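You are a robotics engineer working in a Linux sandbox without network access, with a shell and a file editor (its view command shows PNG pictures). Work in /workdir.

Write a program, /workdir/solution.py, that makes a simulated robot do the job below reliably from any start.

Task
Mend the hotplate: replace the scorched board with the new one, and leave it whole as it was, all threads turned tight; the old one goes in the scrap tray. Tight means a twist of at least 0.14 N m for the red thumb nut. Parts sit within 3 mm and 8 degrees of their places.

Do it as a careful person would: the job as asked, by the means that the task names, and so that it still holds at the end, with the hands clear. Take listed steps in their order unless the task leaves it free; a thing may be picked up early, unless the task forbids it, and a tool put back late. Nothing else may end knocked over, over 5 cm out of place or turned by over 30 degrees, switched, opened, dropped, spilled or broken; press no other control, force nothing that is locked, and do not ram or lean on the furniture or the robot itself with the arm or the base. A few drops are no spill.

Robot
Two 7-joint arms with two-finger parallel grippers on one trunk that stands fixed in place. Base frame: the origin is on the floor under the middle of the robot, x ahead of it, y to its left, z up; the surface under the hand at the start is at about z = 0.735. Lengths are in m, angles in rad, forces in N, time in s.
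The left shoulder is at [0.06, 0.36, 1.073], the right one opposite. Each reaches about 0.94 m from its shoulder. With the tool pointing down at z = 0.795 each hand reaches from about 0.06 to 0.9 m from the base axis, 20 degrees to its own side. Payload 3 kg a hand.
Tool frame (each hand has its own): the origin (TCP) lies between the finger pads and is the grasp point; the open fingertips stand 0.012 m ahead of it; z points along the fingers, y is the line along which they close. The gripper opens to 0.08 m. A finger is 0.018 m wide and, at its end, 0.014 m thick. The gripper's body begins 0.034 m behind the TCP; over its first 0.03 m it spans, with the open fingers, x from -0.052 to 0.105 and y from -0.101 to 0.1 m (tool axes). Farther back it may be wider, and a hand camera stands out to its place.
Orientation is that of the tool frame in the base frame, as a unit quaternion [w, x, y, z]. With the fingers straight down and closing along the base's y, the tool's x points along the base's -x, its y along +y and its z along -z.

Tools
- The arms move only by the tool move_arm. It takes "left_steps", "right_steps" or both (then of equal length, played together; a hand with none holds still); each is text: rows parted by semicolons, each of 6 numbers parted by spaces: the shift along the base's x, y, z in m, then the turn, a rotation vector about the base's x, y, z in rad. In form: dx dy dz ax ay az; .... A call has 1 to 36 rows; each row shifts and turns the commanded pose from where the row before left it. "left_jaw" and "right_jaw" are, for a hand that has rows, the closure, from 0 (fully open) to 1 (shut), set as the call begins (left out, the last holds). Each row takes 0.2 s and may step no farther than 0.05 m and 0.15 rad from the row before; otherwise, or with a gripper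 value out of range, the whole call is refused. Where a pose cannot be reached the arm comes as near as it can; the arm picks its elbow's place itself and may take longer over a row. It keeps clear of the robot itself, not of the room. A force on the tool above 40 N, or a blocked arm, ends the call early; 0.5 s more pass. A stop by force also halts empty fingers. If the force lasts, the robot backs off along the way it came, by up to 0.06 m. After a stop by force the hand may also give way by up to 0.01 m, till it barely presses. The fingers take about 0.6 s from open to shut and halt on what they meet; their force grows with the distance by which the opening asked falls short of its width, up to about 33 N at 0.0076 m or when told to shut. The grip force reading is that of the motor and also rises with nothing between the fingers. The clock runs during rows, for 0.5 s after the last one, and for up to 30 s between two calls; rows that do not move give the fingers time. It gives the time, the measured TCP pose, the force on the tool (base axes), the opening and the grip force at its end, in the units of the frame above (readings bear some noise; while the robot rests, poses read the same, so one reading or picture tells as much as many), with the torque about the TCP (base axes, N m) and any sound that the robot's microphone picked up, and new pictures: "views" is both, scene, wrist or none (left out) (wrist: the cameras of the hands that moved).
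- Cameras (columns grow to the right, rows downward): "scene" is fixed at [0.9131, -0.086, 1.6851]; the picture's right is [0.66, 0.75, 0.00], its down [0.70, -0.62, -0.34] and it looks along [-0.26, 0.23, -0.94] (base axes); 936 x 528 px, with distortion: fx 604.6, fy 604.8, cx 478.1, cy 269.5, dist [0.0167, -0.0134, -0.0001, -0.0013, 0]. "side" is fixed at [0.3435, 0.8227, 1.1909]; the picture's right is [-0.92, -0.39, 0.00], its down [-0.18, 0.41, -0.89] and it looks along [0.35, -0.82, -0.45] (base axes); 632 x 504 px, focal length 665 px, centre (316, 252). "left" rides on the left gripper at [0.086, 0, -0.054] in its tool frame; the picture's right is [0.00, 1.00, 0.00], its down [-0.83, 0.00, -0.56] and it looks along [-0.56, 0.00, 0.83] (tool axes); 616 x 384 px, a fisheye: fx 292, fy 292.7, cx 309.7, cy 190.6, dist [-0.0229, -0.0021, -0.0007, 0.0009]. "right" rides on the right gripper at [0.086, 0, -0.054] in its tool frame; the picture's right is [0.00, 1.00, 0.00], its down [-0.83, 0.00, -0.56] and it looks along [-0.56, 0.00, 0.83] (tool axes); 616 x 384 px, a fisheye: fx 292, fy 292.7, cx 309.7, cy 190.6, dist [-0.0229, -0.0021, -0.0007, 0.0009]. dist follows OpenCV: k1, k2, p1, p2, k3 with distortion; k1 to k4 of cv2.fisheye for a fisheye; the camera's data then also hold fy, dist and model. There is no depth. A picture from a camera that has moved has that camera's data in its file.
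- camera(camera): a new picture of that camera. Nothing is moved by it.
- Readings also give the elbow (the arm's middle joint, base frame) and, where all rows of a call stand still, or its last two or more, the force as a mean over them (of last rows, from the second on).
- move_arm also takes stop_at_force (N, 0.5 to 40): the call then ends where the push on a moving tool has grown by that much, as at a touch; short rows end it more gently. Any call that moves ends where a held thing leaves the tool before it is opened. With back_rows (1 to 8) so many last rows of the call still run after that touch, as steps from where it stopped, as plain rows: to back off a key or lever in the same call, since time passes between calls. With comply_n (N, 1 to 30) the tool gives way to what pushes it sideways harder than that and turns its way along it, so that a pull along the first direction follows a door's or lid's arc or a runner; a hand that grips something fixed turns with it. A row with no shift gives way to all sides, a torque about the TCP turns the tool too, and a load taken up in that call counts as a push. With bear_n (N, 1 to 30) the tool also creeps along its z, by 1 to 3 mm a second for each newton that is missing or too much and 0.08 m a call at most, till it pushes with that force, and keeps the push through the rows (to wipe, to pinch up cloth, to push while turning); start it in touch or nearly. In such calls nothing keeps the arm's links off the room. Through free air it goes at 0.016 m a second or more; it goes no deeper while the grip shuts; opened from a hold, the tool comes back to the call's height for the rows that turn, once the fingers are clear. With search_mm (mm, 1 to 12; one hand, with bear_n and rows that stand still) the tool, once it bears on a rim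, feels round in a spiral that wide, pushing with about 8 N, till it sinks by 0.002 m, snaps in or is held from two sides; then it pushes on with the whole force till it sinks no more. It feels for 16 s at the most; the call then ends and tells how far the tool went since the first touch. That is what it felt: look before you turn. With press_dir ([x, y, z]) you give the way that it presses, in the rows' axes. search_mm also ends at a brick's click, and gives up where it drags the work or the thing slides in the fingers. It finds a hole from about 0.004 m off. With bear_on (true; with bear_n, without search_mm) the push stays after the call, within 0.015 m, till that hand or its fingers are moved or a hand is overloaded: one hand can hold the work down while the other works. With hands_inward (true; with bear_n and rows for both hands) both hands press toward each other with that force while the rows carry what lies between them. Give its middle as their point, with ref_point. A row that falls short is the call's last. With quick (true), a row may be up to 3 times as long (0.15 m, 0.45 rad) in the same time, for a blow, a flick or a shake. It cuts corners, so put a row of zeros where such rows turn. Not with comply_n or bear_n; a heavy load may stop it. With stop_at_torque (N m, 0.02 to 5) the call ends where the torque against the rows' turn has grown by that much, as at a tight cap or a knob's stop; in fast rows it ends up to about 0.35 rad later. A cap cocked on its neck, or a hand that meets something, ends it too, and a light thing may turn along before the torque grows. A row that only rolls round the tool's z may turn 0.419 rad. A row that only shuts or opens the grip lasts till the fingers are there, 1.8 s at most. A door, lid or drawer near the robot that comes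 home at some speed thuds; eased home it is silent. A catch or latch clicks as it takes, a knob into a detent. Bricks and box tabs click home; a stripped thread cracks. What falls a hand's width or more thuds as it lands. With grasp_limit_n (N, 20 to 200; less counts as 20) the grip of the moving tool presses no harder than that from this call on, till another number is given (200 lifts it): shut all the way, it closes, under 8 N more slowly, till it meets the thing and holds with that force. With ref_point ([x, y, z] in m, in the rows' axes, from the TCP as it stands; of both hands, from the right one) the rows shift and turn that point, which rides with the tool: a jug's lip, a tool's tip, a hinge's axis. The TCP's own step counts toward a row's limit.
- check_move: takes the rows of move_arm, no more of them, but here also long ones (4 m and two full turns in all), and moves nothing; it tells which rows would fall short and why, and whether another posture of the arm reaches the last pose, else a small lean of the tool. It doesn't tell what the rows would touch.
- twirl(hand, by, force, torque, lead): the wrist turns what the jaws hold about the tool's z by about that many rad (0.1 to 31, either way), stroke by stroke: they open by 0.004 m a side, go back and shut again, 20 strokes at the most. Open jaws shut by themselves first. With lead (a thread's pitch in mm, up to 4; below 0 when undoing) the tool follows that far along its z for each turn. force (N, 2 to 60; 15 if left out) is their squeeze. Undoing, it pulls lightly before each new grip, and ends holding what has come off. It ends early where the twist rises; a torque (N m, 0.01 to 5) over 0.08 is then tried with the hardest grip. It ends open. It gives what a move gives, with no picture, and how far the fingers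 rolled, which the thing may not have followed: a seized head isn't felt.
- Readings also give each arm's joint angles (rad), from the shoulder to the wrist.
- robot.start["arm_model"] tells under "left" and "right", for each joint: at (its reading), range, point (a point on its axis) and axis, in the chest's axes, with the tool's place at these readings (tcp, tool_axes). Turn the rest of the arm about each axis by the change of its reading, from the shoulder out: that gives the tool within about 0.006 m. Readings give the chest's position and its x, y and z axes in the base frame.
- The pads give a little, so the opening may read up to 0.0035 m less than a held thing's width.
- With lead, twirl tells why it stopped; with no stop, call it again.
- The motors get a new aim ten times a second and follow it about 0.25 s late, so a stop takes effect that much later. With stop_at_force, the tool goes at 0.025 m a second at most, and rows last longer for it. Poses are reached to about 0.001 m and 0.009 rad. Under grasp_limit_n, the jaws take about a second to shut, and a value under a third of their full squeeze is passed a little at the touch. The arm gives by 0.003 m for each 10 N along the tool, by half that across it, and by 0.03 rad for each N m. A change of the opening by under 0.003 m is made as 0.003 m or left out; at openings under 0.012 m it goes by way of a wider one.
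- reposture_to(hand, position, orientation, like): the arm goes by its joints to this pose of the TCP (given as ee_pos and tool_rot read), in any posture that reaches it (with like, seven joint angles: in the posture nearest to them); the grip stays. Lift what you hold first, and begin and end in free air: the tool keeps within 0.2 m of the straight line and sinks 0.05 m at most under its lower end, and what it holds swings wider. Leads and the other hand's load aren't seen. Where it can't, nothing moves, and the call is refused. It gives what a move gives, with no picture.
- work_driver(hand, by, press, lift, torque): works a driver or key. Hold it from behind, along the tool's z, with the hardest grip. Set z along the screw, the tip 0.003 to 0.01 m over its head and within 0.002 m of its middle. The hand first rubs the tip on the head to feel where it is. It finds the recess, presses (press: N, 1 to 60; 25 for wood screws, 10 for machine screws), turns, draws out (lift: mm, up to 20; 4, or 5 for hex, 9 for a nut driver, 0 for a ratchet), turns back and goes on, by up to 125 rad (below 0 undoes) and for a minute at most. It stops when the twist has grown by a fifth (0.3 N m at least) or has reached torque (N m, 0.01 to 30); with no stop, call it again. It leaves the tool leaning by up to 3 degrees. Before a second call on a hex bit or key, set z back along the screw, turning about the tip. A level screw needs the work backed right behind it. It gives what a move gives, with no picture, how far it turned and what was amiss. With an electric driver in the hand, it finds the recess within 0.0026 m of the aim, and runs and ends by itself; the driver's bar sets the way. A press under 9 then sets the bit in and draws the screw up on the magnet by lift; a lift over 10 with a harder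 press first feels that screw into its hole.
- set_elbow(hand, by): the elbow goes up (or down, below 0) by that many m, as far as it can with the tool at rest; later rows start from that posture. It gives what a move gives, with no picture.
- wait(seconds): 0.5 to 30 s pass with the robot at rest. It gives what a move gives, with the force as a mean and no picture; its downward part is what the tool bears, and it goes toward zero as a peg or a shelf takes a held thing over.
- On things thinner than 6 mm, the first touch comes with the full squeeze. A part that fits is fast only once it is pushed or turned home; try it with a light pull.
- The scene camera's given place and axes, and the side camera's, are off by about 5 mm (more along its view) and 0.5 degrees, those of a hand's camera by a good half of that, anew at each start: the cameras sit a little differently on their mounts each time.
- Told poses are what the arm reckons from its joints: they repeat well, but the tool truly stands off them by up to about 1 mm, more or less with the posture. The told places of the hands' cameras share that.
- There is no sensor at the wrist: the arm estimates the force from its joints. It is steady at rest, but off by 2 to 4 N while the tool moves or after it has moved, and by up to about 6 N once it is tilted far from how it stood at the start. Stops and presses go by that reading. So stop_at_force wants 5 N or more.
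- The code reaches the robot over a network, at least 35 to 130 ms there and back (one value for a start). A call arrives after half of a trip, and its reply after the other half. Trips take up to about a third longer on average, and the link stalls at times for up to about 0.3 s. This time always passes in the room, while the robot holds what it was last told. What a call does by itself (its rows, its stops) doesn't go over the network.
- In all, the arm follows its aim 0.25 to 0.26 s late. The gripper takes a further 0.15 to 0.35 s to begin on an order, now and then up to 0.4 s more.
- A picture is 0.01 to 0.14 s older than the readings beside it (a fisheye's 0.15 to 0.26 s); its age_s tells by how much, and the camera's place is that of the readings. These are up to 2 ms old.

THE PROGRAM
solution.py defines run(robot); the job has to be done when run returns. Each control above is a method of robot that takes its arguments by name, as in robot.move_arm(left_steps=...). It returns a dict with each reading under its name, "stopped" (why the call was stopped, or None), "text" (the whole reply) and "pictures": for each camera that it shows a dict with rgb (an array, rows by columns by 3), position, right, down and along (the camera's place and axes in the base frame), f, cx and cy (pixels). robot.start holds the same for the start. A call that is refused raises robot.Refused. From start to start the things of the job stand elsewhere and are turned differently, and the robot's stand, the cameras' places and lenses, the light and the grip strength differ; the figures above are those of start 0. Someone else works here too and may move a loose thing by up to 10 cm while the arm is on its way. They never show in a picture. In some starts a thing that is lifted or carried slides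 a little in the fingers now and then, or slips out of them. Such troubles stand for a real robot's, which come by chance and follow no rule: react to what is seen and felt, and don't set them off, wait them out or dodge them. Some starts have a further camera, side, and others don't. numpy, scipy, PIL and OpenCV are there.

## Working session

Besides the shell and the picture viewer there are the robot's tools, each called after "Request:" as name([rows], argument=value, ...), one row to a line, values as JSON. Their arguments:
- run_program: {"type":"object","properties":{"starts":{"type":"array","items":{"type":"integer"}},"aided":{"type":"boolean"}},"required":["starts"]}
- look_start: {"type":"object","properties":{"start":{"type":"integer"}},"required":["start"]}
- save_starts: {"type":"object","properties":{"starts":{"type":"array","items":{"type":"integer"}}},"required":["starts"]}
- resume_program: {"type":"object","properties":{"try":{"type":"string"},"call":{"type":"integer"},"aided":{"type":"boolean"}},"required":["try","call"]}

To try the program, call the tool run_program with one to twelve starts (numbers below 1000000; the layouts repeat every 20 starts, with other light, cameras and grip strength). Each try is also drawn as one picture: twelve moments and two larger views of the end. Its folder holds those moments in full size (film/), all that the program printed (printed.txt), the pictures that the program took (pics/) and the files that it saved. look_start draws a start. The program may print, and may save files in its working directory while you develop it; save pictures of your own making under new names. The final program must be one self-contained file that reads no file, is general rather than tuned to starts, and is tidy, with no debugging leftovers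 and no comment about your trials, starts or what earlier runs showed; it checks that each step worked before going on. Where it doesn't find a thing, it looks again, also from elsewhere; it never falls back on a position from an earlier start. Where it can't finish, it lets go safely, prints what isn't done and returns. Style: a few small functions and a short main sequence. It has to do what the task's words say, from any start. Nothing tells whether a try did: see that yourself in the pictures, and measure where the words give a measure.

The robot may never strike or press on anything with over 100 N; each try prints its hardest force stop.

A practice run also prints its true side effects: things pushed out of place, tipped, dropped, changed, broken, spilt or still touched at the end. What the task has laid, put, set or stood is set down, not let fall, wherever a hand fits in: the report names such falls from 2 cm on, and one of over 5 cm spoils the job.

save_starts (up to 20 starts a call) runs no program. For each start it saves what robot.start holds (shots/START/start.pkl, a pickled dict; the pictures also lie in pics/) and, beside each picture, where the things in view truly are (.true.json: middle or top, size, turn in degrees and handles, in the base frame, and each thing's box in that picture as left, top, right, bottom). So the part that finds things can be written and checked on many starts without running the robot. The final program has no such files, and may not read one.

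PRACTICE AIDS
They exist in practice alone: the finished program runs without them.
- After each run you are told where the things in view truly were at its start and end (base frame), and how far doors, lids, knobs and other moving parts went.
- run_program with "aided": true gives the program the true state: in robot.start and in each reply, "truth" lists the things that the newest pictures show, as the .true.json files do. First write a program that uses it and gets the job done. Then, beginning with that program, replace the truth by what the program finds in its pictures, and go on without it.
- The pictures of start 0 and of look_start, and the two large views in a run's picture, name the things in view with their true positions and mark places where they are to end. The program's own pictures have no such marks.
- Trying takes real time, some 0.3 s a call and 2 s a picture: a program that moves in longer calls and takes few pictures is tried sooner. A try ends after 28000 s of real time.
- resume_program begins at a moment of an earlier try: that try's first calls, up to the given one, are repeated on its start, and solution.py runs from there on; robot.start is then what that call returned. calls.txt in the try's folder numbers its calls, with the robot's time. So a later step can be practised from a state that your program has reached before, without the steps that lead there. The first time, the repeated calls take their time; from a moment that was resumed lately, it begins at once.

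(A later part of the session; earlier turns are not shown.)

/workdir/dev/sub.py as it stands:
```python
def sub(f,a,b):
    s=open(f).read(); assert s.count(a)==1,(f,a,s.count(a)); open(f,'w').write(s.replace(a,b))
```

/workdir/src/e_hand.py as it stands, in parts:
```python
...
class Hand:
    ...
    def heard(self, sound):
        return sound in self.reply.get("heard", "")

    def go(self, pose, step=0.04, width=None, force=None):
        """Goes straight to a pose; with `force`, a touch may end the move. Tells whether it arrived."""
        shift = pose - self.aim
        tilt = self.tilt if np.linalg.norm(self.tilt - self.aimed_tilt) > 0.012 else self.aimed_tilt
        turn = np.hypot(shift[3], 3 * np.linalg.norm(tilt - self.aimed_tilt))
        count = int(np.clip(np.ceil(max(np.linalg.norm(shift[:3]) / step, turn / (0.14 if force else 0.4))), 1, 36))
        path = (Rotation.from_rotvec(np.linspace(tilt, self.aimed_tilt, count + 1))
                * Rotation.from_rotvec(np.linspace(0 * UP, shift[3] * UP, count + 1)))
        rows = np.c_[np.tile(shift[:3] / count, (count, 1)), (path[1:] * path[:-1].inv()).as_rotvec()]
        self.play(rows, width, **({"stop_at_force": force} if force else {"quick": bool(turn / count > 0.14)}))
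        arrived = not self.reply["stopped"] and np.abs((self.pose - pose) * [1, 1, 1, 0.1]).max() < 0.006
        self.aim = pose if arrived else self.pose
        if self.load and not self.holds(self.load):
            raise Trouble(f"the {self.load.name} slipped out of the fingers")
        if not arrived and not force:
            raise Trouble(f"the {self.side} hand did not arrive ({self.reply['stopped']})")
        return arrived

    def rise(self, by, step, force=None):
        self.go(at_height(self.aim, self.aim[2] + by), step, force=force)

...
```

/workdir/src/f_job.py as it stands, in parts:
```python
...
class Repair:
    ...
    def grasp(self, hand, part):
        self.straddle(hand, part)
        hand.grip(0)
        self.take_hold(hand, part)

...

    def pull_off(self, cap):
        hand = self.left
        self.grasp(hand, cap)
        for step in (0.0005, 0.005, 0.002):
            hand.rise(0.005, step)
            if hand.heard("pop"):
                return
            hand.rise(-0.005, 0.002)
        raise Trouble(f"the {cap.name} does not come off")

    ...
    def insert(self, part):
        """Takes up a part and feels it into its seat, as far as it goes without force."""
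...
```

View /workdir/runs/022_start87/film.png

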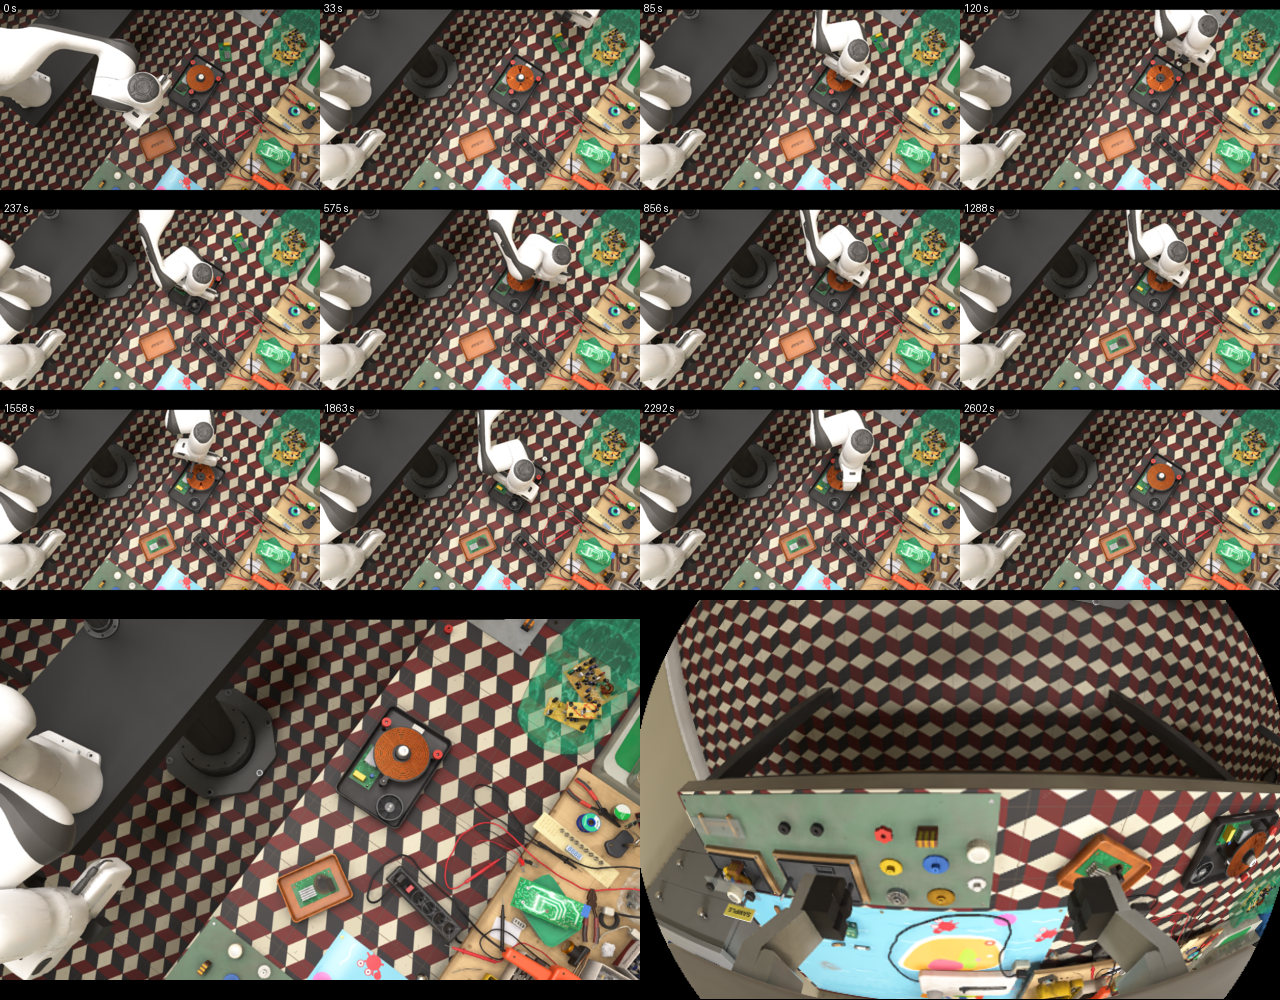

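```bash
cd /workdir && f(){ grep -A$3 "DROP $2" runs/022_start$1/log.txt | tail -n $(( $3 + 1 )) | cut -c1-${4:-150}; echo; }; f 82 "new board" 13 130; f 90 "air duct travel at (-3" 14 130; f 89 "new board" 14 130; grep -n "slipped" runs/022_*/log.txt | cut -c1-120
```

```text
  DROP new board travel at (-90.7 -41.0 98.5 43.3) -> (-67.8 -50.6 4.0 52.3) tilt14
  !! TROUBLE in lower: dropped
    v409,412,415 board r0.12 s0.45 (617.6 262.7 761.5 -34.4) d(-5.4 54.6 26.5 9.7) err(0.2 -1.4 22.5 0.6) tilt14 
    v409,412,415 board r0.005 s0.68 (619.9 259.9 755.9 -35.5) d(2.3 -2.8 -5.6 -1.1) err(2.6 -4.3 16.9 -0.5) tilt14 lean[ 0.13 -0.2
    v418,421 board r0.008 s0.57 (619.2 260.5 756.6 -35.5) d(-0.7 0.6 0.7 0.0) err(1.8 -3.7 17.6 -0.5) tilt14 lean[ 0.12 -0.2 ]
== put_in new board t1079 call 421 real 1612
    v424,427 hotplate r0.008 s0.72 (671.1 198.8 734.5 -87.4) d(0.1 0.0 -0.5 -0.1) err(0.7 -1.2 -0.5 -0.4) 
    v430,433 board r0.008 s0.57 (619.1 260.4 756.7 -35.5) d(-0.1 -0.1 0.8 -0.0) err(1.8 -3.8 17.7 -0.5) tilt14 lean[ 0.12 -0.2 ]
     #435 move_ p[618.8 260.5 802.2] F[-0.9, -0.4, 1.0] op0.034   F@11
     #436 move_ p[618.7 260.5 802.3] F[-0.4, 0.7, 1.0] op0.034   F@2
  !! TROUBLE in put_in: something is in the way at the new board
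== put_in new board t1107 call 436 real 1643
    v440,443 hotplate r0.008 s0.73 (671.0 198.7 734.4 -87.3) d(-0.1 -0.1 -0.6 0.1) err(0.6 -1.2 -0.6 -0.3) 
    v446,449 board r0.008 s0.56 (619.5 260.5 756.7 -35.6) d(0.4 0.1 0.8 -0.1) err(2.1 -3.7 17.7 -0.6) tilt14 lean[ 0.12 -0.2 ]

  DROP air duct travel at (-37.8 -43.5 100.4 0.1) -> (2.2 -42.2 4.0 -16.6) tilt12
  !! TROUBLE in lower: dropped
     reposture [0.4 0.1 0.  2.2 0.  0.9 0. ] None
    v575,578,583 air duct r0.12 s0.77 (512.5 182.8 741.4 -100.7) d(4.7 38.0 6.4 -17.3) err(-0.5 0.8 2.4 -0.7) tilt12 
    v575,578,583 air duct r0.0027364973189759494 s0.82 (512.4 184.0 742.9 -100.6) d(-0.1 1.2 1.5 0.1) err(-0.6 2.0 3.9 -0.6) tilt1
    v586,589 air duct r0.008 s0.81 (512.7 183.7 743.3 -100.0) d(0.4 -0.3 0.4 0.6) err(-0.3 1.7 4.3 -0.0) tilt12 lean[-0.02  0.21]
== put_in air duct t1368 call 589 real 1826
    v592,595 hotplate r0.008 s0.70 (554.7 189.0 735.2 -83.6) d(0.1 -0.0 0.2 -0.2) err(0.4 0.2 0.2 -0.6) 
    v598,601 air duct r0.008 s0.81 (512.5 183.8 743.4 -99.7) d(-0.2 0.1 0.5 0.3) err(-0.5 1.8 4.4 0.3) tilt12 lean[-0.02  0.2 ]
     #603 move_ p[512.6 183.  784.5] F[0.5, 0.1, 0.1] op0.0364   F@15
     #604 move_ p[512.5 183.5 784.4] F[0.0, -0.7, 0.0] op0.0364   F@3
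  !! TROUBLE in put_in: something is in the way at the air duct
== put_in air duct t1390 call 604 real 1844
    v608,611 hotplate r0.008 s0.69 (554.5 189.0 735.3 -83.5) d(-0.2 0.0 0.3 0.1) err(0.2 0.3 0.3 -0.5) 
    v614,617 air duct r0.008 s0.81 (512.5 183.7 743.4 -99.9) d(-0.0 -0.1 0.5 -0.1) err(-0.5 1.7 4.4 0.1) tilt12 lean[-0.03  0.21]

  DROP new board travel at (-128.4 22.5 98.3 21.0) ->
  !! TROUBLE in lower: dropped
    v469,472,475 board r0.12 s0.43 (603.6 269.0 757.9 -67.8) d(11.6 28.7 22.9 -3.7)  
    v469,472,475 board r0.005 s0.68 (606.0 263.1 757.1 -64.6) d(2.4 -5.8 -0.8 3.2)  lean[ 0.03 -0.24]
    v478,481 board r0.008 s0.58 (605.8 264.1 757.0 -65.1) d(-0.2 1.0 -0.1 -0.5)  lean[ 0.01 -0.24]
== put_in new board t1169 call 481 real 1698
    v484,487 hotplate r0.008 s0.58 (607.1 185.6 734.5 -85.2) d(0.0 -0.4 -0.5 -0.0)  
    v490,493 board r0.008 s0.58 (606.0 263.9 757.2 -65.1) d(0.2 -0.2 0.1 0.0)  lean[ 0.02 -0.24]
     #495 move_ p[606.  264.1 780.5] F[-1.4, -0.3, -1.2] op0.034   
   held (0.1 -0.0 -23.4 -0.0)
     #499 move_ p[559.4 141.6 788.2] F[-0.8, 0.0, -1.9] op0.0232   
     #500 move_ p[559.  141.6 774.4] F[-1.1, 0.4, 0.7] op0.0232   F@15
     #501 move_ p[559.2 141.6 774.4] F[-0.2, 0.3, -1.3] op0.0232   F@4
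   lower -> 8.0
     #503 move_ p[558.9 142.5 774.2] F[-0.6, 0.9, 0.1] op0.0232   F@8

runs/022_start83/log.txt:43:  !! TROUBLE in lower: the thumb nut 1 slipped out of the fingers
runs/022_start89/log.txt:447:  !! TROUBLE in lower: the thumb nut 2 slipped out of the fingers
runs/022_start89/log.txt:465:  !! TROUBLE in lower: the thumb nut 2 slipped out of the fingers
runs/022_start90/log.txt:81:  !! TROUBLE in lower: the thumb nut 2 slipped out of the fingers
```

```bash
cd /workdir && grep -H -B3 -A3 "slipped" runs/022_*/log.txt runs/018_*/log.txt runs/019_*/log.txt | grep -v "reposture\|^--" | sed 's#runs/##; s#/log.txt##; s/  */ /g' | cut -c1-135
```

```text
022_start83- #109 twirl p[663.7 -5.3 801.1] F[0.9, -0.5, 0.3] op0.0211 -9.25 it has come off its thread and is still held
022_start83- held (0.0 0.0 -15.5 0.0)
022_start83- #112 move_ p[732.3 282.7 835. ] F[-0.4, -1.4, -0.6] op0.0109 stopped in row 9 (left hand): the held thing left the tool; t
022_start83: !! TROUBLE in lower: the thumb nut 1 slipped out of the fingers
022_start83- v115,118,121 red thumb nut r0.12 s0.56 (644.3 251.2 744.3 -111.6) d(-88.0 -31.5 9.3 0.0) err(-71.7 124.2 -33.7 0.0) 
022_start83- v124,127 red thumb nut r0.008 s0.42 (647.3 253.6 747.3 -111.6) d(3.0 2.4 3.0 0.0) err(-68.7 126.6 -30.7 0.0) 
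022_start83- v130,133,136 red thumb nut r0.12 s0.50 (662.9 258.6 740.4 -111.6) d(-69.4 -24.1 5.4 0.0) err(-53.1 131.6 -37.6 0.0) 
022_start89- #1050 move_ p[662.5 534.3 748.6] F[-0.2, -0.8, -1.3] op0.0332 
022_start89- held (0.6 -0.0 -13.8 0.0)
022_start89- #1052 move_ p[661.7 534.9 833.4] F[-1.1, 0.5, -1.2] op0.0 stopped in row 5 (left hand): the held thing left the tool; the 
022_start89: !! TROUBLE in lower: the thumb nut 2 slipped out of the fingers
022_start89- v1055,1058,1061 red thumb nut r0.12 s0.75 (605.3 451.3 733.7 -101.9) d(-56.3 -83.0 -1.3 0.0) 
022_start89- v1064,1067 red thumb nut r0.008 s0.71 (605.5 451.6 733.2 -101.9) d(0.2 0.3 -1.8 0.0) 
022_start89-== put_in thumb nut 2 t2253 call 1067 real 2892
022_start89- #1116 move_ p[628.2 311.1 748.3] F[-0.1, 0.7, -0.5] op0.0328 
022_start89- held (-0.6 -0.0 -14.3 0.0)
022_start89- #1119 move_ p[642.7 211.8 834.6] F[-0.1, 0.7, -0.7] op0.0 stopped in row 4 (left hand): the held thing left the tool; the 
022_start89: !! TROUBLE in lower: the thumb nut 2 slipped out of the fingers
022_start89- v1122,1125,1128 red thumb nut r0.12 s0.50 (617.2 331.6 736.5 -86.2) d(-25.5 119.2 1.5 0.0) 
022_start89- v1131,1134 red thumb nut r0.008 s0.28 (621.6 327.6 739.2 -86.2) d(4.4 -3.9 4.2 0.0) 
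022_start89- v1137,1140,1143 red thumb nut r0.12 s0.32 (566.4 251.0 727.4 -86.2) d(-76.3 38.6 -7.6 0.0) 
022_start90- v215,218 red thumb nut r0.008 s0.66 (621.7 235.8 782.9 126.0) d(-0.0 -0.0 0.3 0.0) err(0.7 -0.2 -0.1 0.0) 
022_start90- #220 move_ p[621.5 235.8 796.6] F[1.3, 0.3, 0.7] op0.0334 
022_start90- held (0.0 0.0 -14.1 0.0)
022_start90: !! TROUBLE in lower: the thumb nut 2 slipped out of the fingers
022_start90- #225 move_ p[634.9 455.8 999.2] F[1.2, 0.1, -1.8] op0.08 thud 
022_start90- v227,232,235 red thumb nut r0.12 s0.78 (630.2 515.8 735.2 -102.3) d(0.6 0.2 0.2 0.0) err(0.2 -0.2 0.2 0.0) 
018_start43- #521 move_ p[733.9 370.9 749.1] F[-1.1, 0.5, -0.4] op0.0326 
018_start43- held (0.2 0.0 -14.0 0.0)
018_start43- #524 move_ p[719.2 256.6 834.9] F[-0.1, -0.6, -0.3] op0.0 thud stopped in row 4 (left hand): the held thing left the tool;
018_start43: !! TROUBLE in lower: the thumb nut 2 slipped out of the fingers
018_start43-== put_in thumb nut 2 t1392 call 524 real 2263
018_start43- v527,530 hotplate r0.008 s0.76 (641.2 78.6 735.1 -80.1) d(0.2 -0.1 0.1 0.0) err(-0.6 -0.9 0.1 -0.1)
018_start43- v533,536 red thumb nut r0.008 s0.16 (706.5 265.9 730.4 -94.5) d(-12.7 9.5 -4.6 0.0) err(-20.5 -41.1 -4.6 0.0)
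018_start52- #491 move_ p[633.9 430.9 756.7] F[-0.1, -0.8, 0.0] op0.0367 
018_start52- held (-0.4 0.0 -21.8 0.0)
018_start52- #494 move_ p[545.7 20.4 835.4] F[2.5, 1.5, -2.0] op0.0 stopped in row 11 (left hand): the held thing left the tool; the co
018_start52: !! TROUBLE in lower: the air duct slipped out of the fingers
018_start52-== put_in air duct t1195 call 494 real 2045
018_start52- v497,500 hotplate r0.008 s0.75 (601.2 55.6 734.7 -94.4) d(0.0 0.0 -0.3 0.2) err(0.6 1.7 -0.3 0.6)
018_start52- v503,506 air duct r0.008 s0.59 (550.4 21.6 741.3 -95.0) d(4.7 0.8 6.3 -0.2) err(-7.6 -51.4 2.3 -21.0)
018_start53- #324 move_ p[648.5 -18.1 766.5] F[-0.9, 0.9, 0.2] op0.0342 
018_start53- held (0.0 -0.0 -23.3 0.0)
018_start53- #328 move_ p[ 667.6 -113.9 836.2] F[1.1, 1.4, -0.3] op0.0 stopped in row 3 (right hand): the held thing left the tool; the
018_start53: !! TROUBLE in lower: the scorched board slipped out of the fingers
018_start53-== scrap t964 call 328 real 1623
018_start53- mount [-1. 4.6 4.95 2.16 0.32 0.33] 224 0.424
018_start53- v357,360 scrap tray r0.008 s0.73 (713.0 -295.3 733.9 58.8) d(-0.1 -0.1 -1.1 -0.1) err(0.0 0.7 -1.1 -0.2)
018_start58- #324 move_ p[568.8 20.8 767.6] F[-1.2, -2.3, -1.0] op0.0338 
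018_start58- held (0.9 0.0 -24.7 -0.0)
018_start58- #326 move_ p[568.6 20.8 791.2] F[-2.0, -0.8, -1.6] op0.0 stopped in row 6 (right hand): the held thing left the tool; the 
018_start58: !! TROUBLE in scrap: the scorched board slipped out of the fingers
018_start58-== scrap t936 call 326 real 1584
018_start58- mount [-0.38 -2.26 -4.47 -2.74 7. -5.03] 201 0.632
018_start58- v356,359 scrap tray r0.008 s0.77 (600.8 -240.9 733.9 -99.6) d(0.0 -0.1 -1.1 0.1) err(0.8 0.1 -1.1 0.4)
019_start71- held (-0.1 0.0 -14.2 0.0)
019_start71- #93 move_ p[528.6 311.1 815. ] F[-0.7, -1.0, -6.6] op0.0213 F@6
019_start71- #94 move_ p[529.1 310.8 814.3] F[-0.1, -1.8, -7.5] op0.0209 F@2
019_start71: !! TROUBLE in lower: the heat sensor slipped out of the fingers
019_start71- v98,101,104 heat sensor r0.12 s0.71 (519.7 313.7 794.5 -72.0) d(-9.4 2.9 59.5 0.0) err(-25.3 47.7 59.5 0.0) tilt1
019_start71- v107,110 heat sensor r0.008 s0.47 (519.5 314.9 795.1 -72.0) d(-0.2 1.1 0.6 0.0) err(-25.5 48.9 60.1 0.0) tilt1
019_start71-== park heat sensor t143 call 110 real 278
```

```bash
cd /workdir && ls runs/017_start34 | head -20 | tr '\n' ' '; grep -v "^    v" runs/017_start34/log.txt | cut -c1-120 | head -40; sed -n 58,72p runs/022_start88/calls.txt | cut -c1-260
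```

```text
calls.txt film film.png pics printed.txt solution.py 58 79.6 s camera
59 81.4 s move_arm
60 83.7 s move_arm
61 84.9 s move_arm
62 87.8 s move_arm
63 89.1 s move_arm
64 90.1 s move_arm
65 91.4 s move_arm
66 92.7 s move_arm
67 93.9 s move_arm
68 95.2 s move_arm
69 96.6 s move_arm
70 98.5 s move_arm
71 99.9 s wait
72 100.0 s cameragrep: runs/017_start34/log.txt: No such file or directory
```

```bash
cd /workdir && cut -c1-200 runs/017_start34/printed.txt | head -30; grep -v "^    v" runs/016_start34/log.txt | cut -c1-120 | head -40
```

```text
[747.6 276.6 803.4] [0.9, -0.4, -0.2] [0.24, -0.11, 0.06] 0.0227 None None
[747.5 276.6 803.4] [0.8, -0.3, -0.2] [0.24, -0.13, 0.07] 0.0227 None None
[747.6 276.6 803.4] [0.0, -0.7, -3.1] [0.25, -0.12, 0.07] 0.0227 None None
[747.6 276.6 803.4] [-0.2, -0.9, -6.1] [0.23, -0.14, 0.07] 0.0227 None None
[747.5 276.6 803.6] [-0.7, -0.7, -8.6] [0.24, -0.13, 0.05] 0.0227 None None
[747.3 276.6 804.8] [-0.7, -0.7, -8.4] [0.22, -0.18, 0.07] 0.0227 None None
[747.  276.6 812.2] [-0.9, -1.0, -9.2] [0.25, -0.11, -0.07] 0.0227 None None
[746.9 276.6 803.6] [0.2, -0.3, -6.0] [0.22, -0.06, 0.15] 0.0227 None None
[747.4 276.5 822.4] [0.5, 0.3, -7.9] [0.11, 0.1, -0.04] 0.0227 None None
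[747.8 276.7 803.7] [-0.5, 1.3, -5.9] [0.06, 0.01, 0.06] 0.0227 None None
== survey t0 call 0 real 0
    mount [-0.68  0.51  3.96 -1.92 -3.3   0.72] 354 0.282
== make_room t52 call 44 real 95
   spot heating coil (644.2 583.6 735.0 -116.0)
   spot air duct (785.2 591.1 735.0 -93.5)
   spot heat sensor (812.2 525.1 735.0 -273.5)
   spot thumb nut 1 (792.7 463.6 735.0 -273.5)
   spot thumb nut 2 (615.7 459.1 735.0 -273.5)
   spot thumb nut 3 (624.7 405.1 735.0 -273.5)
== park heat sensor t52 call 44 real 97
   spot heat sensor (812.2 525.1 735.0 -273.5)
     #58 move_ p[748.1 276.8 803. ] F[1.4, 0.9, -0.5] op0.0356   
   held (0.5 -0.0 -13.9 0.0)
     #60 move_ p[748.2 277.1 808.6] F[0.7, 0.9, -0.1] op0.0227  pop 
     #63 move_ p[813.  525.2 772.3] F[0.9, 0.6, 1.3] op0.0227   
     #64 move_ p[813.5 526.5 748.5] F[0.7, -0.7, 6.8] op0.0227   
   lower -> -0.4
seek test
== put_in heat sensor t104 call 73 real 237
     #102 move_ p[813.  525.4 749.3] F[-0.6, -0.2, 0.6] op0.0362   
   held (-0.5 -0.0 -14.3 0.0)
     #106 move_ p[747.3 275.8 824.7] F[0.0, -0.3, -0.8] op0.0227   
     #107 move_ p[747.3 275.9 804.8] F[0.7, 0.9, 0.0] op0.0227   F@20
     #108 move_ p[747.6 275.8 804.8] F[0.6, 0.8, -0.1] op0.0227   F@5
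   lower -> 1.5
     #109 move_ p[747.8 276.3 803.7] F[1.4, 1.2, -0.8] op0.0227  snap F@13
== park heat sensor t176 call 123 real 383
   spot heat sensor (812.2 525.1 735.0 -273.4)
     #137 move_ p[747.1 276.3 803.5] F[-0.4, -0.6, 0.0] op0.0362   
   held (0.0 0.0 -14.4 0.0)
  !! TROUBLE in park: the heat sensor does not come off
== park heat sensor t208 call 146 real 441
   spot heat sensor (812.2 525.1 735.0 -273.4)
     #160 move_ p[746.8 276.8 803.2] F[-0.7, 0.6, 0.9] op0.0356   
   held (0.0 0.0 -14.3 -0.0)
  !! TROUBLE in park: the heat sensor does not come off
== park heat sensor t238 call 169 real 494
   spot heat sensor (812.2 525.1 735.0 -273.3)
     #183 move_ p[747.3 277.4 803.5] F[-0.6, 0.4, 0.8] op0.0362   
   held (-0.1 -0.0 -14.5 0.0)
```

```bash
cd /workdir && cat > /tmp/e4.py <<'EOF'
import sys; sys.path.insert(0,'dev')
from sub import sub
J='src/f_job.py'; H='src/e_hand.py'
sub(J,'''    def pull_off(self, cap):
        hand = self.left
        self.grasp(hand, cap)
        for step in (0.0005, 0.005, 0.002):
            hand.rise(0.005, step)
            if hand.heard("pop"):
''','''    def pull_off(self, cap):
        """Pulls a snap cap until it pops, or rises without the hotplate's weight hanging on it."""
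        hand = self.left
        self.grasp(hand, cap)
        before = hand.weight()
        for step in (0.0005, 0.005, 0.002):
            hand.rise(0.005, step)
            if hand.heard("pop") or hand.weight() < before + 4.5:
''')
sub(H,'''    def go(self, pose''','''    def weight(self):
        return -self.reply[f"{self.side}_wrist_force"][2]

    def go(self, pose''')
EOF
python3 /tmp/e4.py; python3 dev/build.py dev; cp -r src dev/src_v3
```

```text
877 lines
```

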